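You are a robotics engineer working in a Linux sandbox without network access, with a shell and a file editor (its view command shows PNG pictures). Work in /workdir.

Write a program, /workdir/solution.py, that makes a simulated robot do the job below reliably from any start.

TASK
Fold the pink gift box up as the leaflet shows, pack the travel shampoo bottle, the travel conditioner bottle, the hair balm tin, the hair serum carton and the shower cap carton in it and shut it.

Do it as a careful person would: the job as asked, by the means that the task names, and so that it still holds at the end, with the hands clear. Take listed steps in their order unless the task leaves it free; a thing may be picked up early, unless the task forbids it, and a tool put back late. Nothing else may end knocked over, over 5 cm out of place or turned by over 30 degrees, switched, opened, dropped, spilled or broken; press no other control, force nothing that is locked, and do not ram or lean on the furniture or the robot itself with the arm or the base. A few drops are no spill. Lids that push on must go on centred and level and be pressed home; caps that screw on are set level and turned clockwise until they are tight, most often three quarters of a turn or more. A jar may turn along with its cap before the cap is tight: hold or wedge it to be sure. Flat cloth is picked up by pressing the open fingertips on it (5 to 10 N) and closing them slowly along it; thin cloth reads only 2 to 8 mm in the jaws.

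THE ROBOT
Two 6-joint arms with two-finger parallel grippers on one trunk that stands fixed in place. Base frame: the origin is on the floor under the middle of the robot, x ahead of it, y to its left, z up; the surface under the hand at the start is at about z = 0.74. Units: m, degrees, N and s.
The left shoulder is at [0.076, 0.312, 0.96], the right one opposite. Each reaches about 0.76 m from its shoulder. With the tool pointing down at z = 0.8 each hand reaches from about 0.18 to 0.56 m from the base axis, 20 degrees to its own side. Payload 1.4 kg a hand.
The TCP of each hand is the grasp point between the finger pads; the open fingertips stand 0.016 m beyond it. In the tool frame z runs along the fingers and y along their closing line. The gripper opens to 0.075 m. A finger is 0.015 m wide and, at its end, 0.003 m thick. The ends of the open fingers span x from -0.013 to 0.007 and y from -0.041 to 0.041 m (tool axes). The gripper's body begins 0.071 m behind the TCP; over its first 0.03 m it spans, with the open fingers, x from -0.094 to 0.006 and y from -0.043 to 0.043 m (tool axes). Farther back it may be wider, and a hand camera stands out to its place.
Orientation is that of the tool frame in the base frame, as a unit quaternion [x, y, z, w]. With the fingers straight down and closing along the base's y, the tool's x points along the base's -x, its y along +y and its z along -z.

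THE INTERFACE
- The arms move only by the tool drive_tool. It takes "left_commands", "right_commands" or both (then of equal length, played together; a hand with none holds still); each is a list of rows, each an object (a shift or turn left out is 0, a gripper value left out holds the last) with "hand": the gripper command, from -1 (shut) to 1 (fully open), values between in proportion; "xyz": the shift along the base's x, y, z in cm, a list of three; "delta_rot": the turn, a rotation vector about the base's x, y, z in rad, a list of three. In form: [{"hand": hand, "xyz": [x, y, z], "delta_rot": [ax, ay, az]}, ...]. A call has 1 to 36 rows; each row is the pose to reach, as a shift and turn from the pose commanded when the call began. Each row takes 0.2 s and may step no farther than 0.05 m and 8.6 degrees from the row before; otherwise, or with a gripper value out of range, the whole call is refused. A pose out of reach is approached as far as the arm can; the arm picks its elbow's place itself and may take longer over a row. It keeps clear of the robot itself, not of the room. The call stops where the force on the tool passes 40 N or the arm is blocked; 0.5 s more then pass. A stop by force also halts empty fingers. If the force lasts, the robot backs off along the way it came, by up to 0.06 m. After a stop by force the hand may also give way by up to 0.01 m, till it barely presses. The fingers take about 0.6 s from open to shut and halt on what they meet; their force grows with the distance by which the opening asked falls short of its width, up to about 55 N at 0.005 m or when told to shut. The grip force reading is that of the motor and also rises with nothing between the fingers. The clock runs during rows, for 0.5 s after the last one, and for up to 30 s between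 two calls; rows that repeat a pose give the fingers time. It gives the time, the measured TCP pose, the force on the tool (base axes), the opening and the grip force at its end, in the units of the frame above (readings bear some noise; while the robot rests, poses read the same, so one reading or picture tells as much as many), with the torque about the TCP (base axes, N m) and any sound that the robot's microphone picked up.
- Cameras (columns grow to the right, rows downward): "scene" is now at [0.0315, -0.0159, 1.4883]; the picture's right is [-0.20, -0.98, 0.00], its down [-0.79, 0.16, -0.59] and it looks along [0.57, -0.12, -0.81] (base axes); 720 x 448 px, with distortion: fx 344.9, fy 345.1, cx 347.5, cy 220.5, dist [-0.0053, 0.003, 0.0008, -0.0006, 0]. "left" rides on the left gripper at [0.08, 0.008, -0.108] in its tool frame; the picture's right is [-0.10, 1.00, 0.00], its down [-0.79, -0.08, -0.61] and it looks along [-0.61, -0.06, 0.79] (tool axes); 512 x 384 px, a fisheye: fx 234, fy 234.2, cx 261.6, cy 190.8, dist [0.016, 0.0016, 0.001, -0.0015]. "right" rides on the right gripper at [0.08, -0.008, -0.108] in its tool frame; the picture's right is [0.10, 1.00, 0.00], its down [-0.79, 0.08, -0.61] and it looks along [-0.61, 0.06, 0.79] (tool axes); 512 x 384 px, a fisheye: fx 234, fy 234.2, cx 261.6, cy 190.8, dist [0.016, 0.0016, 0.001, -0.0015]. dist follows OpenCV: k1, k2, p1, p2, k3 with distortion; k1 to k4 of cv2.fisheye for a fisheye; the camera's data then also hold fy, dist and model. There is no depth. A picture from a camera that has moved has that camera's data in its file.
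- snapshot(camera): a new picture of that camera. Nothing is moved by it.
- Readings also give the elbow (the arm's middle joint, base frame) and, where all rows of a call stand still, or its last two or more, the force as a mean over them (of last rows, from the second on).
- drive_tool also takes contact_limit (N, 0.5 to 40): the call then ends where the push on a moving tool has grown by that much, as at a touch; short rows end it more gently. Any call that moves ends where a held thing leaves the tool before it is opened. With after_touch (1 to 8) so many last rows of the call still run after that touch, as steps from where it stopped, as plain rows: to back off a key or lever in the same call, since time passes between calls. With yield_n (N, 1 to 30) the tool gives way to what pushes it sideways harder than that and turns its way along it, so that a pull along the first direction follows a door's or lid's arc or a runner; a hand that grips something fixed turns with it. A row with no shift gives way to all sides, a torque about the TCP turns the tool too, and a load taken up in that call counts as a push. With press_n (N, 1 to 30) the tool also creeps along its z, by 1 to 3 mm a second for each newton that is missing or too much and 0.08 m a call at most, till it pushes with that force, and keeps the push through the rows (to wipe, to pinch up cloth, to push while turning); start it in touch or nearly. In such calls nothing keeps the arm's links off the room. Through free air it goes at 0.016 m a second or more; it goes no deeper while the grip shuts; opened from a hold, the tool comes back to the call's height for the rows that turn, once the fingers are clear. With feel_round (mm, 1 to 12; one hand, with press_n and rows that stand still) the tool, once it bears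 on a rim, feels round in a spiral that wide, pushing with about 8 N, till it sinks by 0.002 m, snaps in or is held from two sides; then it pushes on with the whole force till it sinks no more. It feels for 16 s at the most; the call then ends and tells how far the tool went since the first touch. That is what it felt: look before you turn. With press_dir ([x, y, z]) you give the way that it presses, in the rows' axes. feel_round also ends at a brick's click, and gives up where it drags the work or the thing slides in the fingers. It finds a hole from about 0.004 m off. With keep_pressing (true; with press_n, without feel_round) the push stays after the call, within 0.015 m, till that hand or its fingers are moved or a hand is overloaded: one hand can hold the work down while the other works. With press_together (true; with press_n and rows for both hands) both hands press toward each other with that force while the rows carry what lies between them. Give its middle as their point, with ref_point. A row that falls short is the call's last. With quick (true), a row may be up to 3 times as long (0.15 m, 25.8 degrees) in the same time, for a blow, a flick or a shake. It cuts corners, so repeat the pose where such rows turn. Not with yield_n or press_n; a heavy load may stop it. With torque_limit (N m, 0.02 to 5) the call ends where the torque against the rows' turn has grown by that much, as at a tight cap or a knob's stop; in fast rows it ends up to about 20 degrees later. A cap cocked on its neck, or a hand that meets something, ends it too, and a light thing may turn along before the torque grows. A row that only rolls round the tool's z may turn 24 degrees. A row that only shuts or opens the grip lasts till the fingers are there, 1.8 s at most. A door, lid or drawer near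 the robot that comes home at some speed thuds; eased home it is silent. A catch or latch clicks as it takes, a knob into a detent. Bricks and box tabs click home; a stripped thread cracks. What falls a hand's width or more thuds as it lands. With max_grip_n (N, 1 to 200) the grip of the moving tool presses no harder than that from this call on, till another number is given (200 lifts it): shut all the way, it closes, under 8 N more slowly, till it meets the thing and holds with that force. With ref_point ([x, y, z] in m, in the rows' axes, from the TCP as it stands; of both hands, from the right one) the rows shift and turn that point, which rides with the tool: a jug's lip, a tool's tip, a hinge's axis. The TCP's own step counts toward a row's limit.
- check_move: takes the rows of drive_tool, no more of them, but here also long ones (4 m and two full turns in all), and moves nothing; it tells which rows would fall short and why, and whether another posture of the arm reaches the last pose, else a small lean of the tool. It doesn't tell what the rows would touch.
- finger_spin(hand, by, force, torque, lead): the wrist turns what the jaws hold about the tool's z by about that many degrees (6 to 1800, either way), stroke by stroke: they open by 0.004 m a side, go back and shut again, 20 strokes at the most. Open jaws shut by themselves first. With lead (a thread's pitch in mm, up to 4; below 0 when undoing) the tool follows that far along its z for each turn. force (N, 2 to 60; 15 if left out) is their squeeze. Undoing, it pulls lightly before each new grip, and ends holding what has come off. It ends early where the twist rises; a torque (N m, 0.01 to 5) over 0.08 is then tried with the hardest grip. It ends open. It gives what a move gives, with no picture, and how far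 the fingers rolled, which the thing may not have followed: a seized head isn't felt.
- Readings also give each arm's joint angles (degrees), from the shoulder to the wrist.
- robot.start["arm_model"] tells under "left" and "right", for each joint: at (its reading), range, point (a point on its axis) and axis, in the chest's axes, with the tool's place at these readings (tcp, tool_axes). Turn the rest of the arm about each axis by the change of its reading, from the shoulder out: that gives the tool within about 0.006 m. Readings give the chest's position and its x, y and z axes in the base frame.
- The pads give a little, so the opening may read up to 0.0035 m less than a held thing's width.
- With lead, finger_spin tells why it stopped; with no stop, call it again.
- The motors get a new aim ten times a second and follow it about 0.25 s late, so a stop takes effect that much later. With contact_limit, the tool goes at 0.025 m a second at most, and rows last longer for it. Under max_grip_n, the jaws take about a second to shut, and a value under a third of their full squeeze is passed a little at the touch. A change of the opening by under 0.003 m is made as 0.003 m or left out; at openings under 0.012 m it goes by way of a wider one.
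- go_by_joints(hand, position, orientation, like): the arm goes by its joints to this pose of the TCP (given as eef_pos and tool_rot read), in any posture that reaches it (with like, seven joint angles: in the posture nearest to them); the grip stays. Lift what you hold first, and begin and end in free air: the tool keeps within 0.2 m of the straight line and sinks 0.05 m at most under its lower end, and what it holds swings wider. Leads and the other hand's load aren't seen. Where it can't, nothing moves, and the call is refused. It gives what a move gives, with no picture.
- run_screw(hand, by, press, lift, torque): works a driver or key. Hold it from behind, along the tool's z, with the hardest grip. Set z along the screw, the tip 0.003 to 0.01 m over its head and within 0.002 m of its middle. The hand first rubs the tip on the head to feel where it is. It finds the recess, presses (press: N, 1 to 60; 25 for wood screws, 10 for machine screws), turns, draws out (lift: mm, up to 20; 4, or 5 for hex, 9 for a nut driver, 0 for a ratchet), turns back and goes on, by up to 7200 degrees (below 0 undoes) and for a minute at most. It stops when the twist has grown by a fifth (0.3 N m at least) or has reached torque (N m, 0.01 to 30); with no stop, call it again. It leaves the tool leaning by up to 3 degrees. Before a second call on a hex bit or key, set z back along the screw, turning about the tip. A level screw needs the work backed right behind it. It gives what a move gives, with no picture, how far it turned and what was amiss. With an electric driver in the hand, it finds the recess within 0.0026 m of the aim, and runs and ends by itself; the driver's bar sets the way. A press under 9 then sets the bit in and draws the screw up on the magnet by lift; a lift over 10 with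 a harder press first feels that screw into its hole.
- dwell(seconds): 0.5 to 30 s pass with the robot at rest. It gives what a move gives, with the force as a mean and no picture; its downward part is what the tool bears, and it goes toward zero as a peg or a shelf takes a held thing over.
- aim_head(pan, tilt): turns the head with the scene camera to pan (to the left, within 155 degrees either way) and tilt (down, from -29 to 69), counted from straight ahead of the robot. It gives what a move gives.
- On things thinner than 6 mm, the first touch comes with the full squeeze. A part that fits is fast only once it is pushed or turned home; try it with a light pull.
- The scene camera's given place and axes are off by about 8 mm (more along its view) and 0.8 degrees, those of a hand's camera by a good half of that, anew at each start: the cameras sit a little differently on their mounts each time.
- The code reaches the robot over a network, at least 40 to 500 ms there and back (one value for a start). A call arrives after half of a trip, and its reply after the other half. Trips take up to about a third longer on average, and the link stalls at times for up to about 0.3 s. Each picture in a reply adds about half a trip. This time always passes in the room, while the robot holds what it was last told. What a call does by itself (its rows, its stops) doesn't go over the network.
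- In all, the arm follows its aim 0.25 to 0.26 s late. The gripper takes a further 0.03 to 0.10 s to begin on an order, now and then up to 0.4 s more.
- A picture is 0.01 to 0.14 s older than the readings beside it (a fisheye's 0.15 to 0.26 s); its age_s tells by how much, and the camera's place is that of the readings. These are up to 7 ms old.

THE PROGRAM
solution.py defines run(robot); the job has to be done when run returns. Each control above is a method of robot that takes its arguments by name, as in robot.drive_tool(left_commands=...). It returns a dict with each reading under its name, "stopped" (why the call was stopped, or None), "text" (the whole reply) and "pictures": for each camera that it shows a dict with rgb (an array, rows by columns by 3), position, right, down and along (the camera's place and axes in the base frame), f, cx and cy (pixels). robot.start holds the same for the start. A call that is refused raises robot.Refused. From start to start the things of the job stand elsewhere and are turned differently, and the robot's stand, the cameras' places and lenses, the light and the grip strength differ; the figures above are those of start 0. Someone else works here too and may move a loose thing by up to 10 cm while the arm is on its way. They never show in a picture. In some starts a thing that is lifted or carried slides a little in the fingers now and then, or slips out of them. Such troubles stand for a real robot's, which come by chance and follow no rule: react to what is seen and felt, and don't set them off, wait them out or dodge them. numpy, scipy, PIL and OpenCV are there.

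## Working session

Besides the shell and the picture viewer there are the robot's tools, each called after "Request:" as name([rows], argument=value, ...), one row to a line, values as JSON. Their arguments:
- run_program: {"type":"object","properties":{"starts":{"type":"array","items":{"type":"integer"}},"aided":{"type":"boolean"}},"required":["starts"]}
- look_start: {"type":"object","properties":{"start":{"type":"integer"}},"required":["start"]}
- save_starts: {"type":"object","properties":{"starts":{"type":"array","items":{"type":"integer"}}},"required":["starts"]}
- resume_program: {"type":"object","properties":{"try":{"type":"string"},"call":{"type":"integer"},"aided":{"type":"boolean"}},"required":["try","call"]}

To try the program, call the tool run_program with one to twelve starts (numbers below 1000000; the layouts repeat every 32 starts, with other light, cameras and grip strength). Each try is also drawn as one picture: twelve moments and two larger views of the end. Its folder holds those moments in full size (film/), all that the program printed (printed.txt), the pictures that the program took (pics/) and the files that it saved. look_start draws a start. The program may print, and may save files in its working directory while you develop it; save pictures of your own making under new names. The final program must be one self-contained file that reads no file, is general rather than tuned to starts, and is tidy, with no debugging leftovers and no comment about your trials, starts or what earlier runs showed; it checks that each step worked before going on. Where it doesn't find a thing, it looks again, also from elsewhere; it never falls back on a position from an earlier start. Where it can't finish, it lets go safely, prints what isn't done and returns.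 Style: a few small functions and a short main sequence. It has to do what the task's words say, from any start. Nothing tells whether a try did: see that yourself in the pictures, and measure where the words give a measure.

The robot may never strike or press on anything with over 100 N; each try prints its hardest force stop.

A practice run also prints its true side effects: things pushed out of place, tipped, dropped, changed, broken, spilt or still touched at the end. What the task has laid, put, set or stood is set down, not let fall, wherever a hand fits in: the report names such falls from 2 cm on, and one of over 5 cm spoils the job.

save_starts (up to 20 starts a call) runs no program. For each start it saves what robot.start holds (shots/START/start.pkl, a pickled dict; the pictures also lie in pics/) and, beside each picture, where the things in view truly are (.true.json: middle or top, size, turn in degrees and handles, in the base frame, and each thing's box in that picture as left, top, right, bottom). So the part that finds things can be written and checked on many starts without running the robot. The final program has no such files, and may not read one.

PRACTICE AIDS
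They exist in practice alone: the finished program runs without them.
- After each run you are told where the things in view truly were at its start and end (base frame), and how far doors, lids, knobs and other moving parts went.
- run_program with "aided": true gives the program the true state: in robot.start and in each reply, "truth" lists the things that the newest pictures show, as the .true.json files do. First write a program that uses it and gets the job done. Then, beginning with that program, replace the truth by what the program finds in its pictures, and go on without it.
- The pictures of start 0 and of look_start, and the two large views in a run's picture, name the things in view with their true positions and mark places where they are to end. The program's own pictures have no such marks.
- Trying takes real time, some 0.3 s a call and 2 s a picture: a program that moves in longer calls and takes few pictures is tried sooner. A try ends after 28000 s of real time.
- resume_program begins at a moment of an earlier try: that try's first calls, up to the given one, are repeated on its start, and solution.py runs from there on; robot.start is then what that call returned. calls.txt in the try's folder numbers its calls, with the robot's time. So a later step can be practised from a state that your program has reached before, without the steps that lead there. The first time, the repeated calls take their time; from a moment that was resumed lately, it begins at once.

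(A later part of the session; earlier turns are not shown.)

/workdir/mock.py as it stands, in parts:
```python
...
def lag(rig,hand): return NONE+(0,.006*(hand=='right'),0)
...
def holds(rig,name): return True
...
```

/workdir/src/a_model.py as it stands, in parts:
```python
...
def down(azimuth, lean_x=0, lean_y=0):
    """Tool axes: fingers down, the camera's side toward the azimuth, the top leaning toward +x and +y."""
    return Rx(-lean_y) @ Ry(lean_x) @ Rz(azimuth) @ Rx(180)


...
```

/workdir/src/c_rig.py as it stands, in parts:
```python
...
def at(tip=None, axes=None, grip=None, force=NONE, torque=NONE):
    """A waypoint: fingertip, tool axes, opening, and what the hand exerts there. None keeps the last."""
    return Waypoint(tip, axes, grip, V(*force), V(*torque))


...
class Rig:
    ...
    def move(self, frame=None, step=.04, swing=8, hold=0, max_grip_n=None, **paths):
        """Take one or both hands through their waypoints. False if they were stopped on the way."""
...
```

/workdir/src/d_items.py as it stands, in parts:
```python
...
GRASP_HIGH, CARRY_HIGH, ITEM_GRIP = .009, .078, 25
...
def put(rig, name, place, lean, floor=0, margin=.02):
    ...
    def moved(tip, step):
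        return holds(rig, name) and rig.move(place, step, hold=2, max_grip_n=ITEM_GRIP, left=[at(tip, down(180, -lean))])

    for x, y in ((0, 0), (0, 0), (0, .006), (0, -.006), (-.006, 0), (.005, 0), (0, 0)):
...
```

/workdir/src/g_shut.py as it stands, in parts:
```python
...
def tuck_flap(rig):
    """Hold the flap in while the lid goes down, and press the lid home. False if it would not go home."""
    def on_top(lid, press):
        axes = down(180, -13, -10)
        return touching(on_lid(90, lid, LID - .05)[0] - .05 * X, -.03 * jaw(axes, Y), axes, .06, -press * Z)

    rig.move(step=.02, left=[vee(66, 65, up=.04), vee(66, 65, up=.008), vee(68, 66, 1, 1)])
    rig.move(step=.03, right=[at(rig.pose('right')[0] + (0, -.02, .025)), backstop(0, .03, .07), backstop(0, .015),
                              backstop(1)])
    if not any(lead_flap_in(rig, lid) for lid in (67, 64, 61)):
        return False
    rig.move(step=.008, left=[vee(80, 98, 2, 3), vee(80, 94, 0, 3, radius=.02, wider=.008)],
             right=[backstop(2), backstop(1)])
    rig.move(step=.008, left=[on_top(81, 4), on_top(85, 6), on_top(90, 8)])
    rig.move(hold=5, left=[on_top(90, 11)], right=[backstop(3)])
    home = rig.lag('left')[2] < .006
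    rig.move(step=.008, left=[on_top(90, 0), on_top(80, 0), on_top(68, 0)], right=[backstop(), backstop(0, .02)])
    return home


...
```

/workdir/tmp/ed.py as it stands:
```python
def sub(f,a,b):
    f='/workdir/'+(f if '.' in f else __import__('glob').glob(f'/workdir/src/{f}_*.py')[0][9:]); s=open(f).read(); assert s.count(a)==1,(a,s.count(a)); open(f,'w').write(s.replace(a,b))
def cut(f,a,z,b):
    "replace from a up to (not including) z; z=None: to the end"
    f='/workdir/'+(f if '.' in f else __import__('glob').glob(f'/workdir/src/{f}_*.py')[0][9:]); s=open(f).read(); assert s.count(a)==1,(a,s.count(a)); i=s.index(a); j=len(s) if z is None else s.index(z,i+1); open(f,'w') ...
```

```bash
cd /workdir; python3 - <<'E'
import sys; sys.path.insert(0,'tmp')
from ed import *
sub('d',"""        return holds(rig, name) and rig.move(place, step, hold=2, max_grip_n=ITEM_GRIP, left=[at(tip, down(180, -lean))])
""","""        way = [at(tip, down(180, -lean))]
        return holds(rig, name) and rig.move(place, step, hold=2, max_grip_n=ITEM_GRIP, left=way)
""")
sub('g',"home = rig.lag('left')[2] < .006","home = rig.lag('left')[2] < .004")
E
sed -n 1,200p mock.py | head -90; ./mk; (timeout 500 ./mock.py 3 -s 9 | grep -v blade | tail -30)
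```

```text
#!/usr/bin/env python3
"""kinematic dry run: ./mock.py START [-s FIRST] [-l LAST] [-e SEED(s): random arm errors]"""
import argparse,traceback,glob,json,pickle,sys
SRC=''.join(open(f).read() for f in sorted(glob.glob('/workdir/src/[a-z]_*.py')))
exec(compile(SRC,'solution.py','exec'))
from scipy.spatial import cKDTree
np.set_printoptions(precision=1,suppress=True,linewidth=200)
def shape(side,tip,R,g):
    q=inverse(side,tip,R); _,_,P,_=forward(side,q); t=lambda x,y,h:tip+R@[x,y,-h]
    caps=[(P[1],P[2],.045,'upper'),(P[2],P[3],.062,'fore'),(P[3],P[4],.068,'wrist'),(P[4],t(-.044,0,.125),.035,'motor'),
      (t(-.075,-.035,.1),t(-.075,.035,.1),.02,'body'),(t(-.014,-.035,.1),t(-.014,.035,.1),.02,'body'),(t(-.044,-.035,.1),t(-.044,.035,.1),.02,'body'),(t(-.02,0,.14),t(.08,0,.13),.012,'stalk'),(t(.08,0,.124),t(.09,0,.135),.022,'cam')]
    for s in(1,-1): caps+=[(t(0,s*(g/2+.003),.003),t(-.006,s*(g/2+.01),.08),.006,'finger'),(t(0,s*(g/2+.003),.003),t(-.075,s*(g/2+.01),.08),.006,'finger')]
    return np.concatenate([np.linspace(a,b,9) for a,b,r,n in caps]),np.repeat([c[2] for c in caps],9),np.repeat([c[3] for c in caps],9),q
def armgap(a,b):
    D=norm(a[0][:,None]-b[0],axis=2)-a[1][:,None]-b[1]; i,j=np.unravel_index(D.argmin(),D.shape); return D.min(),a[2][i]+'/'+b[2][j]
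def platform(k): return np.min((np.hypot(np.maximum(k[0][:,0]-.19,0),np.maximum(k[0][:,2]-.89,0))-np.where(k[2]=='wrist',.04,k[1]))[27:])
def margin(q):
    m=np.minimum(q-LIMITS[:,0]-(0,0,6,0,0,0),LIMITS[:,1]-q); return m.min(),m.argmin()
_tree={}
def boxtree(folds):
    key=tuple(sorted((k,round(v)) for k,v in folds.items()))
    if key not in _tree:
        P=[np.concatenate([p.mean(0)+t*(p-p.mean(0)) for t in np.linspace(.03,1,int(np.ptp(p,axis=0).max()/.008)+2)]) for p,_ in box_shape(WORLD,folds)]
        _tree[key]=cKDTree(np.concatenate(P)-TABLE*Z),np.concatenate([[n]*len(p) for n,p in zip(PANELS,P)])
    return _tree[key]
def handpts(g):
    P=[];N=[]
    for s in(1,-1):
        for h in np.arange(.03,.086,.005):
            for x in(-.0063-.867*h,-.003-.43*h,.006): P+=[(x,s*g/2,h),(x,s*(g/2+np.interp(h,[0,.02,.04,.07],[.003,.0066,.0137,.025])),h)]; N+=['blade']*2
    for x in np.linspace(-.094,.006,11):
        for y in np.linspace(-.055,.055,11): P.append((x,y,.087)); N.append('body')
    for x in(.06,.08,.1):
        for y in(-.02,0,.02): P.append((x,y,.11+(x-.06)*.4)); N.append('cam')
    return V(*P)*(1,1,-1),np.array(N)
def boxgap(p,R,g,folds):
    P,N=handpts(g); P=p+P@R.T; t,M=boxtree(folds); d,j=t.query(P); out=[]
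    for k in('blade','body','cam'):
        m=N==k; i=d[m].argmin(); out.append(min((d[m][i],k+'/'+M[j[m][i]]),(P[m,2].min(),k+'/table')))
    return out
def truth(s):
    T={}
    for c in ['scene','right','left']:
        for t in json.load(open(f'/workdir/shots/{s}/pics/000_{c}.true.json'))['things']: T[t['name']]=t
    return T
def where():
    f=[x for x in traceback.extract_stack() if x.filename=='solution.py' and x.name not in('run','call','play','move','rows','travel','<module>','<lambda>','<listcomp>','<dictcomp>')]
    return '>'.join(x.name for x in f[-2:])+f':{f[-1].lineno}' if f else ''
class Mock:
    class Refused(Exception): pass
    def __init__(s,start):
        d=pickle.load(open(f'/workdir/shots/{start}/start.pkl','rb')); s.start={k:v for k,v in d.items() if k!='pictures'}; T=truth(start); b=T['pink gift box']
        s.box=V(*b['centre'][:2],b['yaw']%360-180); s.items={n:V(*T[n]['centre'][:2],T[n]['yaw']) for n in ITEMS if n in T}
        s.told={h:(V(*d[h+'_eef_pos']),Rotation.from_quat(d[h+'_tool_rot']).as_matrix()) for h in SIDE}; s.g={h:.075 for h in SIDE}; s.t=0; s.n=0; s.bad={}; s.pics=0
    def note(s,kind,value,text=''):
        k=(where(),kind)
        if k not in s.bad or value<s.bad[k][0]: s.bad[k]=value,text
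    def reply(s):
        r=dict(time=s.t,stopped=None,text=''); s.n+=1
        for h,arm in s.rig.arms.items():
            tip,R=arm.command(*arm.aim[:2],np.zeros(6)); r.update({h+'_eef_pos':tip-R@TIP,h+'_tool_rot':Rotation.from_matrix(R).as_quat(),h+'_opening':s.g[h],h+'_contact_force':-arm.aim[2][:3]})
        return r
    def check(s,hs):
        S={h:shape(SIDE[h],p+R@TIP,R,s.g[h]) for h,(p,R) in s.told.items()}; g,n=armgap(*S.values()); s.note('gap',g*1000,n)
        for h in hs: s.note('platform '+h[0],platform(S[h])*1000)
    def drive_tool(s,**k):
        t0=dict(s.told); hs=[h for h in SIDE if h+'_commands' in k]; last=t0
        for i in range(len(k[hs[0]+'_commands'])):
            last=dict(s.told)
            for h in hs:
                r=k[h+'_commands'][i]; s.told[h]=t0[h][0]+V(*r['xyz'])/100,Rotation.from_rotvec(r['delta_rot']).as_matrix()@t0[h][1]
                assert norm(s.told[h][0]-last[h][0])<.05 and norm(rotvec(s.told[h][1]@last[h][1].T))<8.6,where()
                if 'hand' in r: s.g[h]=(r['hand']+1)*.0375
            s.check(hs); s.t+=.2
        s.t+=.9; return s.reply()
    def go_by_joints(s,hand,position,orientation,**k): s.told[hand]=V(*position),Rotation.from_quat(orientation).as_matrix(); s.t+=1.5; return s.reply()
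    def aim_head(s,**k): s.t+=1.5; return s.reply()
    def dwell(s,seconds): s.t+=seconds; return s.reply()
_command=Arm.command; _rows=Rig.rows
def rows(rig,aims,step,swing):
    a={h:rig.arms[h].aim for h in aims}; out=_rows(rig,aims,step,swing); o,Q=placed(rig.box)
    for h,arm in rig.arms.items():
        for t in np.linspace(0,1,len(out)+1)[1:] if h in aims else ():
            p,R,w=arm.between(a[h],aims[h],t); m,j=margin(joints_for(arm.side,p,R,arm.errors,w)); M.note('joint '+h[0],m,f'q{j}')
            for d,n in boxgap(Q.T@(p-o),Q.T@R,M.g[h],rig.folds): M.note(n.split('/')[0]+' '+h[0],d*1000,n.split('/')[1])
    return out
Rig.rows=rows
def _view(rig,camera='scene'): M.t+=.5; M.pics+=1
Rig.view=_view
def survey(rig):
0 49s; 1 86s; 2 18s; 3 70s; 4 50s; 5 33s; 6 20s; 7 31s; 8 52s; 9 30s; 10 15s; 11 24s; 12 22s; 13 18s; 14 17s; 15 21s; 16 19s; 17 13s; 18 124s; FAILED 3 shut the lid
19 69s; total 781s calls 327 pics 90
fold_back_ear>sweep_ear:1286 platform r 7  
fold_back_ear>sweep_ear:1287 gap 11 wrist/cam 
fold_back_ear>sweep_ear:1289 gap 14 wrist/cam 
fold_back_ear>sweep_ear:1292 gap 10 wrist/cam 
raise_back_wall:1433 joint r 8 q3 
roll_wing:1460 joint r 5 q5 
roll_wing:1463 joint r 3 q5 
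roll_wing:1463 platform r 11  
fold_flap>set_grip:642 platform r 8  
fold_flap:1502 body r 2 flap 
fold_flap:1502 cam r 19 lid 
fold_flap:1507 platform r 8  
crease_wing:1522 platform r 13  
shut>tuck_flap:1626 gap 8 finger/cam 
shut>tuck_flap:1627 gap 14 body/cam 
<genexpr>>lead_flap_in:1611 platform l 12  
shut>tuck_flap:1631 platform l 7  
shut>tuck_flap:1633 platform l 11  
shut>tuck_flap:1634 platform l 11  
shut>tuck_flap:1636 platform l 15  
```

Request:
run_program(starts=[39,40,41,42,43,44,45,46,47,48,49,50], aided=true)

```text
start 39: the program ran to its end; ended at 766 s after 385 calls; force stops 0; side effects: none; picture: runs/077_start39/film.png
truly, at the start (base frame, m): pink gift box middle [0.495, -0.25, 0.741], turned -155.0 degrees; travel shampoo bottle middle [0.565, 0.136, 0.75], turned -31.0 degrees; pink gift box inside top [0.496, -0.252, 0.743], turned -155.0 degrees; travel conditioner bottle middle [0.616, 0.243, 0.75], turned -167.0 degrees; hair balm tin middle [0.43, 0.162, 0.75], turned 21.0 degrees; hair serum carton middle [0.682, 0.062, 0.75], turned 117.0 degrees; shower cap carton middle [0.575, -0.006, 0.749], turned 136.0 degrees; pink gift box right front ear middle [0.342, -0.198, 0.741], turned to -0.0 degrees (shut 90.0, open 0.0); pink gift box inner wall middle [0.424, -0.099, 0.741], turned to -0.0 degrees (shut 90.0, open 0.0); pink gift box wall top middle [0.436, -0.124, 0.741], turned to -0.0 degrees (shut 90.0, open 0.0); pink gift box front wall middle [0.448, -0.149, 0.741], turned to -0.0 degrees (shut 90.0, open 0.0); pink gift box right side middle [0.39, -0.299, 0.741], turned to 0.0 degrees (shut 90.0, open 0.0); pink gift box left front ear middle [0.552, -0.099, 0.741], turned to -0.0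 degrees (shut 90.0, open 0.0); pink gift box right back ear middle [0.437, -0.4, 0.741], turned to 0.0 degrees (shut 90.0, open 0.0); pink gift box left side middle [0.6, -0.201, 0.741], turned to 0.0 degrees (shut 90.0, open 0.0); pink gift box back wall middle [0.542, -0.351, 0.741], turned to -0.0 degrees (shut 90.0, open 0.0)
truly, at the end (base frame, m): pink gift box middle [0.47, -0.01, 0.741], turned 152.0 degrees; travel shampoo bottle middle [0.371, 0.19, 0.75], turned -91.0 degrees; pink gift box inside top [0.47, -0.011, 0.743], turned 152.0 degrees; travel conditioner bottle middle [0.616, 0.243, 0.75], turned -167.0 degrees; hair balm tin middle [0.295, 0.173, 0.75], turned 21.0 degrees; hair serum carton middle [0.682, 0.062, 0.75], turned 117.0 degrees; shower cap carton middle [0.295, 0.246, 0.749], turned 91.0 degrees; pink gift box lid flap middle [0.337, -0.257, 0.868], turned to 0.2 degrees (shut 90.0, open 0.0); red switch cap middle [0.5, -0.635, 0.747], turned -90.0 degrees; blue switch cap middle [0.47, -0.7, 0.747], turned -90.0 degrees; pink gift box lid middle [0.377, -0.182, 0.813], turned to -1.6 degrees (shut 90.0, open 0.0); pink gift box left lid wing middle [0.464, -0.221, 0.829], turned to 65.1 degrees (shut 90.0, open 0.0); pink gift box right lid wing middle [0.283, -0.134, 0.815], turned to 1.0 degrees (shut 90.0, open 0.0); hairdryer fan motor middle [0.575, -0.715, 0.772], turned -90.0 degrees; copper heater coil middle [0.625, -0.635, 0.774], turned -90.0 degrees
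truly, parts that move: pink gift box right front ear turns from 90 (shut) to 0 (open) degrees: -0 at the start, -14.9 to 154.7 on the way, 89.6 at the end; pink gift box inner wall turns from 90 (shut) to 0 (open) degrees: -0 at the start, -0 to 108.6 on the way, 98 at the end; pink gift box wall top turns from 90 (shut) to 0 (open) degrees: -0 at the start, -0.2 to 97.8 on the way, 81.1 at the end; pink gift box front wall turns from 90 (shut) to 0 (open) degrees: -0 at the start, -0 to 91.3 on the way, 89.5 at the end; pink gift box right side turns from 90 (shut) to 0 (open) degrees: 0 at the start, -0.1 to 143.3 on the way, 89.8 at the end; pink gift box left front ear turns from 90 (shut) to 0 (open) degrees: -0 at the start, -9 to 149.6 on the way, 89.6 at the end; pink gift box right back ear turns from 90 (shut) to 0 (open) degrees: 0 at the start, -15.1 to 171.7 on the way, 94.4 at the end; pink gift box left side turns from 90 (shut) to 0 (open) degrees: 0 at the start, 0 to 140.5 on the way, 88.8 at the end
Stopped: five tries to fold the near wing failed. Not done: fold the near wing, fold the flap, crease the far wing, crease the near wing, set the box down, pack the items, shut the lid

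start 40: the program ran to its end; ended at 9 s after 8 calls; force stops 0; side effects: none; picture: runs/077_start40/film.png
truly, at the start (base frame, m): pink gift box middle [0.465, -0.19, 0.741], turned -168.0 degrees; travel shampoo bottle middle [0.543, 0.07, 0.75], turned -33.0 degrees; pink gift box inside top [0.465, -0.192, 0.743], turned -168.0 degrees; travel conditioner bottle middle [0.388, 0.108, 0.75], turned 5.0 degrees; hair balm tin middle [0.374, 0.209, 0.75], turned -166.0 degrees; hair serum carton middle [0.67, 0.049, 0.75], turned 102.0 degrees; shower cap carton middle [0.593, 0.213, 0.749], turned 61.0 degrees; pink gift box right front ear middle [0.328, -0.104, 0.741], turned to -0.0 degrees (shut 90.0, open 0.0); pink gift box right side middle [0.351, -0.214, 0.741], turned to 0.0 degrees (shut 90.0, open 0.0); pink gift box front wall middle [0.442, -0.081, 0.741], turned to -0.0 degrees (shut 90.0, open 0.0); pink gift box wall top middle [0.436, -0.054, 0.741], turned to -0.0 degrees (shut 90.0, open 0.0); pink gift box inner wall middle [0.43, -0.027, 0.741], turned to 0.0 degrees (shut 90.0, open 0.0); pink gift box right back ear middle [0.374, -0.323, 0.741], turned to 0.0 degrees (shut 90.0, open 0.0); pink gift box left front ear middle [0.555, -0.056, 0.741], turned to -0.0 degrees (shut 90.0, open 0.0); pink gift box back wall middle [0.488, -0.299, 0.741], turned to -0.0 degrees (shut 90.0, open 0.0); pink gift box left side middle [0.578, -0.166, 0.741], turned to 0.0 degrees (shut 90.0, open 0.0)
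truly, at the end (base frame, m): pink gift box middle [0.465, -0.19, 0.741], turned -168.0 degrees; travel shampoo bottle middle [0.543, 0.07, 0.75], turned -33.0 degrees; pink gift box inside top [0.465, -0.192, 0.743], turned -168.0 degrees; travel conditioner bottle middle [0.388, 0.108, 0.75], turned 5.0 degrees; hair balm tin middle [0.374, 0.209, 0.75], turned -166.0 degrees; hair serum carton middle [0.67, 0.049, 0.75], turned 102.0 degrees; shower cap carton middle [0.593, 0.213, 0.749], turned 61.0 degrees; pink gift box right lid wing middle [0.406, -0.428, 0.741], turned to 0.0 degrees (shut 90.0, open 0.0); pink gift box right back ear middle [0.374, -0.323, 0.741], turned to 0.0 degrees (shut 90.0, open 0.0); pink gift box lid middle [0.51, -0.403, 0.741], turned to 0.0 degrees (shut 90.0, open 0.0); red switch cap middle [0.5, -0.635, 0.747], turned -90.0 degrees; pink gift box lid flap middle [0.53, -0.502, 0.741], turned to 0.0 degrees (shut 90.0, open 0.0); blue switch cap middle [0.47, -0.7, 0.747], turned -90.0 degrees; pink gift box right side middle [0.351, -0.214, 0.741], turned to 0.0 degrees (shut 90.0, open 0.0); pink gift box back wall middle [0.488, -0.299, 0.741], turned to -0.0 degrees (shut 90.0, open 0.0); hairdryer fan motor middle [0.575, -0.715, 0.772], turned -90.0 degrees
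truly, parts that move: pink gift box right front ear turns from 90 (shut) to 0 (open) degrees: -0 at the start, -0 to -0 on the way, -0 at the end; pink gift box right side turns from 90 (shut) to 0 (open) degrees: 0 at the start, 0 to 0 on the way, 0 at the end; pink gift box front wall turns from 90 (shut) to 0 (open) degrees: -0 at the start, -0 to -0 on the way, -0 at the end; pink gift box wall top turns from 90 (shut) to 0 (open) degrees: -0 at the start, -0 to -0 on the way, -0 at the end; pink gift box inner wall turns from 90 (shut) to 0 (open) degrees: 0 at the start, 0 to 0 on the way, 0 at the end; pink gift box right back ear turns from 90 (shut) to 0 (open) degrees: 0 at the start, 0 to 0 on the way, 0 at the end; pink gift box left front ear turns from 90 (shut) to 0 (open) degrees: -0 at the start, -0 to -0 on the way, -0 at the end; pink gift box back wall turns from 90 (shut) to 0 (open) degrees: -0 at the start, -0 to -0 on the way, -0 at the end
Stopped: the flat box is not in view. Not done: find the box, make room, lay the box out, calibrate the arms, fold the far side, fold the near side, fold the far front ear, fold the near front ear, fold the front wall, fold the near back ear, fold the far back ear, raise the back wall, fold the far wing, fold the near wing, fold the flap, crease the far wing, crease the near wing, set the box down, pack the items, shut the lid

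start 41: the program ran to its end; ended at 843 s after 430 calls; force stops 1, the hardest at 40 N; side effects: none; picture: runs/077_start41/film.png
truly, at the start (base frame, m): pink gift box middle [0.459, -0.259, 0.741], turned 171.0 degrees; travel shampoo bottle middle [0.476, 0.023, 0.75], turned 14.0 degrees; pink gift box inside top [0.459, -0.26, 0.743], turned 171.0 degrees; travel conditioner bottle middle [0.289, 0.045, 0.75], turned -62.0 degrees; hair balm tin middle [0.377, 0.112, 0.75], turned 84.0 degrees; hair serum carton middle [0.5, 0.225, 0.75], turned -154.0 degrees; shower cap carton middle [0.626, 0.143, 0.749], turned -52.0 degrees; pink gift box right front ear middle [0.362, -0.129, 0.741], turned to -0.0 degrees (shut 90.0, open 0.0); pink gift box right side middle [0.344, -0.24, 0.741], turned to 0.0 degrees (shut 90.0, open 0.0); pink gift box front wall middle [0.477, -0.149, 0.741], turned to -0.0 degrees (shut 90.0, open 0.0); pink gift box wall top middle [0.481, -0.121, 0.741], turned to -0.0 degrees (shut 90.0, open 0.0); pink gift box inner wall middle [0.485, -0.094, 0.741], turned to -0.0 degrees (shut 90.0, open 0.0); pink gift box right back ear middle [0.327, -0.349, 0.741], turned to 0.0 degrees (shut 90.0, open 0.0); pink gift box back wall middle [0.441, -0.368, 0.741], turned to -0.0 degrees (shut 90.0, open 0.0); pink gift box left front ear middle [0.591, -0.166, 0.741], turned to -0.0 degrees (shut 90.0, open 0.0); pink gift box left side middle [0.573, -0.277, 0.741], turned to 0.0 degrees (shut 90.0, open 0.0)
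truly, at the end (base frame, m): pink gift box middle [0.405, 0.011, 0.741], turned 175.0 degrees; travel shampoo bottle middle [0.429, -0.043, 0.753], turned -4.0 degrees; pink gift box inside top [0.405, 0.009, 0.743], turned 175.0 degrees; travel conditioner bottle middle [0.434, 0.003, 0.753], turned -4.0 degrees; hair serum carton middle [0.442, 0.049, 0.753], turned 175.0 degrees; shower cap carton middle [0.364, 0.055, 0.752], turned -5.0 degrees; red switch cap middle [0.45, -0.685, 0.747], turned -90.0 degrees; blue switch cap middle [0.42, -0.75, 0.747], turned -90.0 degrees; copper heater coil middle [0.575, -0.685, 0.774], turned -90.0 degrees; hairdryer fan motor middle [0.525, -0.765, 0.772], turned -90.0 degrees
truly, parts that move: pink gift box right front ear turns from 90 (shut) to 0 (open) degrees: -0 at the start, -12 to 154.2 on the way, 89.6 at the end; pink gift box right side turns from 90 (shut) to 0 (open) degrees: 0 at the start, -0.1 to 141.9 on the way, 89.5 at the end; pink gift box front wall turns from 90 (shut) to 0 (open) degrees: -0 at the start, -0 to 90.7 on the way, 89.5 at the end; pink gift box wall top turns from 90 (shut) to 0 (open) degrees: -0 at the start, -0.1 to 97 on the way, 79.6 at the end; pink gift box inner wall turns from 90 (shut) to 0 (open) degrees: -0 at the start, -0 to 109 on the way, 99.4 at the end; pink gift box right back ear turns from 90 (shut) to 0 (open) degrees: 0 at the start, -12.3 to 166.8 on the way, 89.5 at the end; pink gift box back wall turns from 90 (shut) to 0 (open) degrees: -0 at the start, -0.2 to 90.6 on the way, 88.5 at the end; pink gift box left front ear turns from 90 (shut) to 0 (open) degrees: -0 at the start, -8.3 to 152.4 on the way, 89.6 at the end

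start 42: the program ran to its end; ended at 1015 s after 505 calls; force stops 1, the hardest at 40 N; side effects: none; picture: runs/077_start42/film.png
truly, at the start (base frame, m): pink gift box middle [0.489, -0.312, 0.741], turned 152.0 degrees; travel shampoo bottle middle [0.445, -0.049, 0.75], turned -75.0 degrees; pink gift box inside top [0.488, -0.313, 0.743], turned 152.0 degrees; travel conditioner bottle middle [0.549, 0.0, 0.75], turned -87.0 degrees; hair balm tin middle [0.489, 0.153, 0.75], turned -98.0 degrees; hair serum carton middle [0.704, 0.039, 0.75], turned -93.0 degrees; shower cap carton middle [0.603, 0.101, 0.749], turned 19.0 degrees; pink gift box right side middle [0.387, -0.256, 0.741], turned to 0.0 degrees (shut 90.0, open 0.0); pink gift box right back ear middle [0.334, -0.354, 0.741], turned to 0.0 degrees (shut 90.0, open 0.0); pink gift box right front ear middle [0.441, -0.157, 0.741], turned to -0.0 degrees (shut 90.0, open 0.0); pink gift box back wall middle [0.436, -0.409, 0.741], turned to -0.0 degrees (shut 90.0, open 0.0); pink gift box front wall middle [0.542, -0.214, 0.741], turned to -0.0 degrees (shut 90.0, open 0.0); pink gift box wall top middle [0.555, -0.189, 0.741], turned to -0.0 degrees (shut 90.0, open 0.0); pink gift box inner wall middle [0.568, -0.165, 0.741], turned to 0.0 degrees (shut 90.0, open 0.0); pink gift box right lid wing middle [0.291, -0.455, 0.741], turned to 0.0 degrees (shut 90.0, open 0.0); pink gift box left side middle [0.591, -0.367, 0.741], turned to 0.0 degrees (shut 90.0, open 0.0)
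truly, at the end (base frame, m): pink gift box middle [0.394, -0.011, 0.741], turned 175.0 degrees; travel shampoo bottle middle [0.417, -0.064, 0.753], turned -4.0 degrees; pink gift box inside top [0.393, -0.013, 0.743], turned 175.0 degrees; travel conditioner bottle middle [0.425, -0.017, 0.753], turned -4.0 degrees; hair balm tin middle [0.344, -0.038, 0.753], turned -30.0 degrees; hair serum carton middle [0.559, 0.108, 0.753], turned -94.0 degrees; shower cap carton middle [0.351, 0.034, 0.752], turned -4.0 degrees; pink gift box lid flap middle [0.369, -0.315, 0.778], turned to 64.8 degrees (shut 90.0, open 0.0); pink gift box right lid wing middle [0.292, -0.222, 0.77], turned to 98.5 degrees (shut 90.0, open 0.0); pink gift box lid middle [0.376, -0.228, 0.751], turned to 3.4 degrees (shut 90.0, open 0.0); red switch cap middle [0.5, -0.685, 0.747], turned -90.0 degrees; pink gift box left lid wing middle [0.46, -0.236, 0.77], turned to 97.8 degrees (shut 90.0, open 0.0); blue switch cap middle [0.47, -0.75, 0.747], turned -90.0 degrees
truly, parts that move: pink gift box right side turns from 90 (shut) to 0 (open) degrees: 0 at the start, -0.1 to 143 on the way, 89.6 at the end; pink gift box right back ear turns from 90 (shut) to 0 (open) degrees: 0 at the start, -18.6 to 165.8 on the way, 92 at the end; pink gift box right front ear turns from 90 (shut) to 0 (open) degrees: -0 at the start, -18.7 to 159 on the way, 89.6 at the end; pink gift box back wall turns from 90 (shut) to 0 (open) degrees: -0 at the start, -0.1 to 90.6 on the way, 2 at the end; pink gift box front wall turns from 90 (shut) to 0 (open) degrees: -0 at the start, -0.1 to 90.9 on the way, 89.5 at the end; pink gift box wall top turns from 90 (shut) to 0 (open) degrees: -0 at the start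, -0 to 96.8 on the way, 79.3 at the end; pink gift box inner wall turns from 90 (shut) to 0 (open) degrees: 0 at the start, 0 to 108.7 on the way, 99.8 at the end; pink gift box right lid wing turns from 90 (shut) to 0 (open) degrees: 0 at the start, 0 to 172 on the way, 98.5 at the end
Stopped: five tries to pack the items failed. Not done: pack the items, shut the lid

start 43: the program ran to its end; ended at 944 s after 425 calls; force stops 0; side effects: none; picture: runs/077_start43/film.png
truly, at the start (base frame, m): pink gift box middle [0.382, -0.1, 0.741], turned 149.0 degrees; travel shampoo bottle middle [0.544, 0.126, 0.75], turned 162.0 degrees; pink gift box inside top [0.381, -0.101, 0.743], turned 149.0 degrees; travel conditioner bottle middle [0.294, 0.149, 0.75], turned 92.0 degrees; hair balm tin middle [0.658, 0.285, 0.75], turned 15.0 degrees; hair serum carton middle [0.477, 0.277, 0.75], turned -10.0 degrees; shower cap carton middle [0.67, 0.173, 0.749], turned -123.0 degrees; pink gift box right side middle [0.282, -0.041, 0.741], turned to 0.0 degrees (shut 90.0, open 0.0); pink gift box right front ear middle [0.339, 0.056, 0.741], turned to -0.0 degrees (shut 90.0, open 0.0); pink gift box right back ear middle [0.226, -0.136, 0.741], turned to 0.0 degrees (shut 90.0, open 0.0); pink gift box front wall middle [0.439, -0.004, 0.741], turned to -0.0 degrees (shut 90.0, open 0.0); pink gift box back wall middle [0.325, -0.196, 0.741], turned to -0.0 degrees (shut 90.0, open 0.0); pink gift box wall top middle [0.453, 0.02, 0.741], turned to -0.0 degrees (shut 90.0, open 0.0); pink gift box inner wall middle [0.467, 0.044, 0.741], turned to 0.0 degrees (shut 90.0, open 0.0); pink gift box right lid wing middle [0.179, -0.236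, 0.741], turned to 0.0 degrees (shut 90.0, open 0.0); pink gift box left side middle [0.482, -0.159, 0.741], turned to 0.0 degrees (shut 90.0, open 0.0)
truly, at the end (base frame, m): pink gift box middle [0.409, -0.006, 0.741], turned 174.0 degrees; pink gift box inside top [0.409, -0.007, 0.743], turned 174.0 degrees; travel conditioner bottle middle [0.44, -0.012, 0.753], turned 175.0 degrees; hair balm tin middle [0.357, -0.031, 0.753], turned -34.0 degrees; hair serum carton middle [0.446, 0.033, 0.753], turned -5.0 degrees; shower cap carton middle [0.37, 0.036, 0.752], turned -5.0 degrees; blue switch cap middle [0.42, -0.6, 0.747], turned -90.0 degrees; red switch cap middle [0.45, -0.535, 0.747], turned -90.0 degrees; hairdryer fan motor middle [0.525, -0.615, 0.772], turned -90.0 degrees; copper heater coil middle [0.575, -0.535, 0.774], turned -90.0 degrees; teal hairdryer housing middle [0.424, -0.761, 0.767], turned -86.0 degrees; white lint filter middle [0.625, -0.615, 0.751], turned -90.0 degrees
truly, parts that move: pink gift box right side turns from 90 (shut) to 0 (open) degrees: 0 at the start, -0.1 to 141.7 on the way, 89.6 at the end; pink gift box right front ear turns from 90 (shut) to 0 (open) degrees: -0 at the start, -14.8 to 152.8 on the way, 89.6 at the end; pink gift box right back ear turns from 90 (shut) to 0 (open) degrees: 0 at the start, -14.8 to 165.5 on the way, 89.6 at the end; pink gift box front wall turns from 90 (shut) to 0 (open) degrees: -0 at the start, -0.1 to 90.8 on the way, 89.5 at the end; pink gift box back wall turns from 90 (shut) to 0 (open) degrees: -0 at the start, -0.1 to 90.5 on the way, 87.6 at the end; pink gift box wall top turns from 90 (shut) to 0 (open) degrees: -0 at the start, -0 to 97.2 on the way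, 80.4 at the end; pink gift box inner wall turns from 90 (shut) to 0 (open) degrees: 0 at the start, 0 to 108.5 on the way, 98.7 at the end; pink gift box right lid wing turns from 90 (shut) to 0 (open) degrees: 0 at the start, 0 to 172 on the way, 100.1 at the end

start 44: the program ran to its end; ended at 837 s after 414 calls; force stops 0; side effects: none; picture: runs/077_start44/film.png
truly, at the start (base frame, m): pink gift box middle [0.487, -0.28, 0.741], turned -177.0 degrees; travel shampoo bottle middle [0.405, -0.04, 0.75], turned -32.0 degrees; pink gift box inside top [0.487, -0.281, 0.743], turned -177.0 degrees; travel conditioner bottle middle [0.386, 0.117, 0.75], turned -26.0 degrees; hair balm tin middle [0.481, 0.189, 0.75], turned 82.0 degrees; hair serum carton middle [0.669, -0.019, 0.75], turned 142.0 degrees; shower cap carton middle [0.508, 0.02, 0.749], turned 129.0 degrees; pink gift box right front ear middle [0.364, -0.174, 0.741], turned to -0.0 degrees (shut 90.0, open 0.0); pink gift box front wall middle [0.48, -0.169, 0.741], turned to -0.0 degrees (shut 90.0, open 0.0); pink gift box wall top middle [0.479, -0.141, 0.741], turned to -0.0 degrees (shut 90.0, open 0.0); pink gift box right side middle [0.371, -0.287, 0.741], turned to 0.0 degrees (shut 90.0, open 0.0); pink gift box inner wall middle [0.477, -0.113, 0.741], turned to -0.0 degrees (shut 90.0, open 0.0); pink gift box left front ear middle [0.596, -0.16, 0.741], turned to -0.0 degrees (shut 90.0, open 0.0); pink gift box right back ear middle [0.378, -0.397, 0.741], turned to 0.0 degrees (shut 90.0, open 0.0); pink gift box back wall middle [0.494, -0.391, 0.741], turned to -0.0 degrees (shut 90.0, open 0.0); pink gift box left side middle [0.603, -0.273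, 0.741], turned to 0.0 degrees (shut 90.0, open 0.0)
truly, at the end (base frame, m): pink gift box middle [0.392, -0.001, 0.741], turned 174.0 degrees; travel shampoo bottle middle [0.415, -0.053, 0.753], turned -5.0 degrees; pink gift box inside top [0.391, -0.003, 0.743], turned 174.0 degrees; travel conditioner bottle middle [0.42, -0.007, 0.753], turned -6.0 degrees; hair balm tin middle [0.339, -0.026, 0.753], turned 81.0 degrees; hair serum carton middle [0.427, 0.039, 0.753], turned 173.0 degrees; shower cap carton middle [0.349, 0.044, 0.752], turned 173.0 degrees; red switch cap middle [0.45, -0.685, 0.747], turned -90.0 degrees; blue switch cap middle [0.42, -0.75, 0.747], turned -90.0 degrees; copper heater coil middle [0.575, -0.685, 0.774], turned -90.0 degrees; hairdryer fan motor middle [0.525, -0.765, 0.772], turned -90.0 degrees
truly, parts that move: pink gift box right front ear turns from 90 (shut) to 0 (open) degrees: -0 at the start, -19.1 to 156.6 on the way, 89.6 at the end; pink gift box front wall turns from 90 (shut) to 0 (open) degrees: -0 at the start, -0.1 to 90.7 on the way, 89.5 at the end; pink gift box wall top turns from 90 (shut) to 0 (open) degrees: -0 at the start, -0 to 97.3 on the way, 82.1 at the end; pink gift box right side turns from 90 (shut) to 0 (open) degrees: 0 at the start, -0.2 to 143.1 on the way, 89.5 at the end; pink gift box inner wall turns from 90 (shut) to 0 (open) degrees: -0 at the start, -0 to 108.5 on the way, 97 at the end; pink gift box left front ear turns from 90 (shut) to 0 (open) degrees: -0 at the start, -13.3 to 149.4 on the way, 89.6 at the end; pink gift box right back ear turns from 90 (shut) to 0 (open) degrees: 0 at the start, -19 to 165.8 on the way, 89.5 at the end; pink gift box back wall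 turns from 90 (shut) to 0 (open) degrees: -0 at the start, -0.1 to 90.5 on the way, 88.7 at the end

start 45: the program ran to its end; ended at 828 s after 429 calls; force stops 0; side effects: none; picture: runs/077_start45/film.png
truly, at the start (base frame, m): pink gift box middle [0.484, -0.276, 0.741], turned 157.0 degrees; travel shampoo bottle middle [0.389, -0.022, 0.75], turned 43.0 degrees; pink gift box inside top [0.483, -0.277, 0.743], turned 157.0 degrees; travel conditioner bottle middle [0.416, 0.14, 0.75], turned 98.0 degrees; hair balm tin middle [0.541, 0.178, 0.75], turned 43.0 degrees; hair serum carton middle [0.593, -0.044, 0.75], turned -30.0 degrees; shower cap carton middle [0.712, 0.114, 0.749], turned 37.0 degrees; pink gift box right side middle [0.377, -0.231, 0.741], turned to 0.0 degrees (shut 90.0, open 0.0); pink gift box right front ear middle [0.421, -0.127, 0.741], turned to -0.0 degrees (shut 90.0, open 0.0); pink gift box right back ear middle [0.334, -0.333, 0.741], turned to 0.0 degrees (shut 90.0, open 0.0); pink gift box front wall middle [0.527, -0.173, 0.741], turned to -0.0 degrees (shut 90.0, open 0.0); pink gift box wall top middle [0.538, -0.148, 0.741], turned to -0.0 degrees (shut 90.0, open 0.0); pink gift box inner wall middle [0.548, -0.122, 0.741], turned to -0.0 degrees (shut 90.0, open 0.0); pink gift box back wall middle [0.441, -0.379, 0.741], turned to -0.0 degrees (shut 90.0, open 0.0); pink gift box right lid wing middle [0.301, -0.438, 0.741], turned to 0.0 degrees (shut 90.0, open 0.0); pink gift box lid middle [0.4, -0.476, 0.741], turned to 0.0 degrees (shut 90.0, open 0.0)
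truly, at the end (base frame, m): pink gift box middle [0.391, 0.001, 0.741], turned 176.0 degrees; pink gift box inside top [0.391, -0.001, 0.743], turned 176.0 degrees; hair serum carton middle [0.428, 0.041, 0.753], turned -4.0 degrees; shower cap carton middle [0.35, 0.043, 0.752], turned -5.0 degrees; red switch cap middle [0.5, -0.685, 0.747], turned -90.0 degrees
truly, parts that move: pink gift box right side turns from 90 (shut) to 0 (open) degrees: 0 at the start, -0.1 to 142.1 on the way, 89.8 at the end; pink gift box right front ear turns from 90 (shut) to 0 (open) degrees: -0 at the start, -12.3 to 158.5 on the way, 89.6 at the end; pink gift box right back ear turns from 90 (shut) to 0 (open) degrees: 0 at the start, -12.5 to 167 on the way, 89.5 at the end; pink gift box front wall turns from 90 (shut) to 0 (open) degrees: -0 at the start, -0.1 to 90.7 on the way, 89.5 at the end; pink gift box wall top turns from 90 (shut) to 0 (open) degrees: -0 at the start, -0 to 98.2 on the way, 81.6 at the end; pink gift box inner wall turns from 90 (shut) to 0 (open) degrees: -0 at the start, -0 to 110.3 on the way, 97.4 at the end; pink gift box back wall turns from 90 (shut) to 0 (open) degrees: -0 at the start, -0.2 to 90.5 on the way, 88 at the end; pink gift box right lid wing turns from 90 (shut) to 0 (open) degrees: 0 at the start, 0 to 172 on the way, 97.9 at the end

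start 46: the program ran to its end; ended at 932 s after 440 calls; force stops 0; side effects: none; picture: runs/077_start46/film.png
truly, at the start (base frame, m): pink gift box middle [0.409, -0.271, 0.741], turned 148.0 degrees; travel shampoo bottle middle [0.418, 0.202, 0.75], turned 23.0 degrees; pink gift box inside top [0.408, -0.272, 0.743], turned 148.0 degrees; travel conditioner bottle middle [0.32, -0.002, 0.75], turned 92.0 degrees; hair balm tin middle [0.556, 0.166, 0.75], turned 41.0 degrees; hair serum carton middle [0.406, -0.007, 0.75], turned -168.0 degrees; shower cap carton middle [0.644, 0.03, 0.749], turned 20.0 degrees; pink gift box right front ear middle [0.37, -0.114, 0.741], turned to -0.0 degrees (shut 90.0, open 0.0); pink gift box right side middle [0.31, -0.209, 0.741], turned to 0.0 degrees (shut 90.0, open 0.0); pink gift box front wall middle [0.468, -0.177, 0.741], turned to -0.0 degrees (shut 90.0, open 0.0); pink gift box wall top middle [0.482, -0.153, 0.741], turned to -0.0 degrees (shut 90.0, open 0.0); pink gift box inner wall middle [0.497, -0.13, 0.741], turned to 0.0 degrees (shut 90.0, open 0.0); pink gift box right back ear middle [0.252, -0.303, 0.741], turned to 0.0 degrees (shut 90.0, open 0.0); pink gift box back wall middle [0.35, -0.365, 0.741], turned to -0.0 degrees (shut 90.0, open 0.0); pink gift box left front ear middle [0.567, -0.237, 0.741], turned to -0.0 degrees (shut 90.0, open 0.0); pink gift box left side middle [0.507, -0.333, 0.741], turned to 0.0 degrees (shut 90.0, open 0.0)
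truly, at the end (base frame, m): pink gift box middle [0.402, -0.008, 0.741], turned 174.0 degrees; travel shampoo bottle middle [0.429, -0.06, 0.753], turned -4.0 degrees; pink gift box inside top [0.402, -0.009, 0.743], turned 174.0 degrees; travel conditioner bottle middle [0.434, -0.014, 0.753], turned 175.0 degrees; hair balm tin middle [0.351, -0.032, 0.753], turned 97.0 degrees; hair serum carton middle [0.438, 0.033, 0.753], turned 174.0 degrees; shower cap carton middle [0.363, 0.039, 0.752], turned -6.0 degrees; red switch cap middle [0.45, -0.685, 0.747], turned -90.0 degrees; copper heater coil middle [0.575, -0.685, 0.774], turned -90.0 degrees; hairdryer fan motor middle [0.525, -0.765, 0.772], turned -90.0 degrees
truly, parts that move: pink gift box right front ear turns from 90 (shut) to 0 (open) degrees: -0 at the start, -13.8 to 156.6 on the way, 89.6 at the end; pink gift box right side turns from 90 (shut) to 0 (open) degrees: 0 at the start, -0.2 to 142.8 on the way, 89.6 at the end; pink gift box front wall turns from 90 (shut) to 0 (open) degrees: -0 at the start, -0.1 to 90.8 on the way, 89.5 at the end; pink gift box wall top turns from 90 (shut) to 0 (open) degrees: -0 at the start, -0 to 97.4 on the way, 79.8 at the end; pink gift box inner wall turns from 90 (shut) to 0 (open) degrees: 0 at the start, 0 to 106.7 on the way, 99.2 at the end; pink gift box right back ear turns from 90 (shut) to 0 (open) degrees: 0 at the start, -14.1 to 167 on the way, 91.6 at the end; pink gift box back wall turns from 90 (shut) to 0 (open) degrees: -0 at the start, -0.1 to 90.5 on the way, 87.8 at the end; pink gift box left front ear turns from 90 (shut) to 0 (open) degrees: -0 at the start, -8.9 to 148.9 on the way, 89.6 at the end

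start 47: the program ran to its end; ended at 960 s after 427 calls; force stops 0; side effects: none; picture: runs/077_start47/film.png
truly, at the start (base frame, m): pink gift box middle [0.514, -0.231, 0.741], turned 172.0 degrees; travel shampoo bottle middle [0.668, 0.043, 0.75], turned -154.0 degrees; pink gift box inside top [0.514, -0.232, 0.743], turned 172.0 degrees; travel conditioner bottle middle [0.603, 0.182, 0.75], turned 174.0 degrees; hair balm tin middle [0.426, 0.183, 0.75], turned 86.0 degrees; hair serum carton middle [0.527, 0.093, 0.75], turned 117.0 degrees; shower cap carton middle [0.41, 0.052, 0.749], turned -159.0 degrees; pink gift box right front ear middle [0.416, -0.102, 0.741], turned to -0.0 degrees (shut 90.0, open 0.0); pink gift box right side middle [0.4, -0.213, 0.741], turned to 0.0 degrees (shut 90.0, open 0.0); pink gift box front wall middle [0.531, -0.12, 0.741], turned to -0.0 degrees (shut 90.0, open 0.0); pink gift box wall top middle [0.535, -0.093, 0.741], turned to -0.0 degrees (shut 90.0, open 0.0); pink gift box inner wall middle [0.539, -0.066, 0.741], turned to -0.0 degrees (shut 90.0, open 0.0); pink gift box right back ear middle [0.384, -0.323, 0.741], turned to 0.0 degrees (shut 90.0, open 0.0); pink gift box back wall middle [0.498, -0.341, 0.741], turned to -0.0 degrees (shut 90.0, open 0.0); pink gift box left front ear middle [0.646, -0.136, 0.741], turned to -0.0 degrees (shut 90.0, open 0.0); pink gift box right lid wing middle [0.377, -0.433, 0.741], turned to 0.0 degrees (shut 90.0, open 0.0)
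truly, at the end (base frame, m): pink gift box middle [0.4, -0.01, 0.741], turned 175.0 degrees; pink gift box inside top [0.4, -0.012, 0.743], turned 175.0 degrees; travel conditioner bottle middle [0.427, -0.016, 0.753], turned 176.0 degrees; red switch cap middle [0.5, -0.635, 0.747], turned -90.0 degrees; blue switch cap middle [0.47, -0.7, 0.747], turned -90.0 degrees; hairdryer fan motor middle [0.575, -0.715, 0.772], turned -90.0 degrees; copper heater coil middle [0.625, -0.635, 0.774], turned -90.0 degrees
truly, parts that move: pink gift box right front ear turns from 90 (shut) to 0 (open) degrees: -0 at the start, -16.7 to 156.8 on the way, 89.6 at the end; pink gift box right side turns from 90 (shut) to 0 (open) degrees: 0 at the start, -0.2 to 142.3 on the way, 89.9 at the end; pink gift box front wall turns from 90 (shut) to 0 (open) degrees: -0 at the start, -0 to 90.9 on the way, 89.5 at the end; pink gift box wall top turns from 90 (shut) to 0 (open) degrees: -0 at the start, -0.2 to 98.3 on the way, 80.2 at the end; pink gift box inner wall turns from 90 (shut) to 0 (open) degrees: -0 at the start, -0 to 104.6 on the way, 98.8 at the end; pink gift box right back ear turns from 90 (shut) to 0 (open) degrees: 0 at the start, -16.7 to 165.9 on the way, 89.4 at the end; pink gift box back wall turns from 90 (shut) to 0 (open) degrees: -0 at the start, -0.4 to 90.6 on the way, 87.6 at the end; pink gift box left front ear turns from 90 (shut) to 0 (open) degrees: -0 at the start, -7.9 to 149.7 on the way, 89.6 at the end

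start 48: the program ran to its end; ended at 711 s after 248 calls; force stops 0; side effects: none; picture: runs/077_start48/film.png
truly, at the start (base frame, m): pink gift box middle [0.504, -0.108, 0.741], turned 160.0 degrees; travel shampoo bottle middle [0.458, 0.319, 0.75], turned 10.0 degrees; pink gift box inside top [0.503, -0.109, 0.743], turned 160.0 degrees; travel conditioner bottle middle [0.701, 0.22, 0.75], turned -111.0 degrees; hair balm tin middle [0.391, 0.143, 0.75], turned -99.0 degrees; hair serum carton middle [0.622, 0.255, 0.75], turned -64.0 degrees; shower cap carton middle [0.594, 0.388, 0.749], turned 41.0 degrees; pink gift box right side middle [0.395, -0.068, 0.741], turned to 0.0 degrees (shut 90.0, open 0.0); pink gift box right back ear middle [0.357, -0.172, 0.741], turned to 0.0 degrees (shut 90.0, open 0.0); pink gift box right front ear middle [0.433, 0.037, 0.741], turned to -0.0 degrees (shut 90.0, open 0.0); pink gift box right lid wing middle [0.329, -0.279, 0.741], turned to 0.0 degrees (shut 90.0, open 0.0); pink gift box back wall middle [0.466, -0.212, 0.741], turned to -0.0 degrees (shut 90.0, open 0.0); pink gift box front wall middle [0.542, -0.003, 0.741], turned to -0.0 degrees (shut 90.0, open 0.0); pink gift box wall top middle [0.551, 0.023, 0.741], turned to -0.0 degrees (shut 90.0, open 0.0); pink gift box inner wall middle [0.561, 0.049, 0.741], turned to 0.0 degrees (shut 90.0, open 0.0); pink gift box lid middle [0.43, -0.312, 0.741], turned to 0.0 degrees (shut 90.0, open 0.0)
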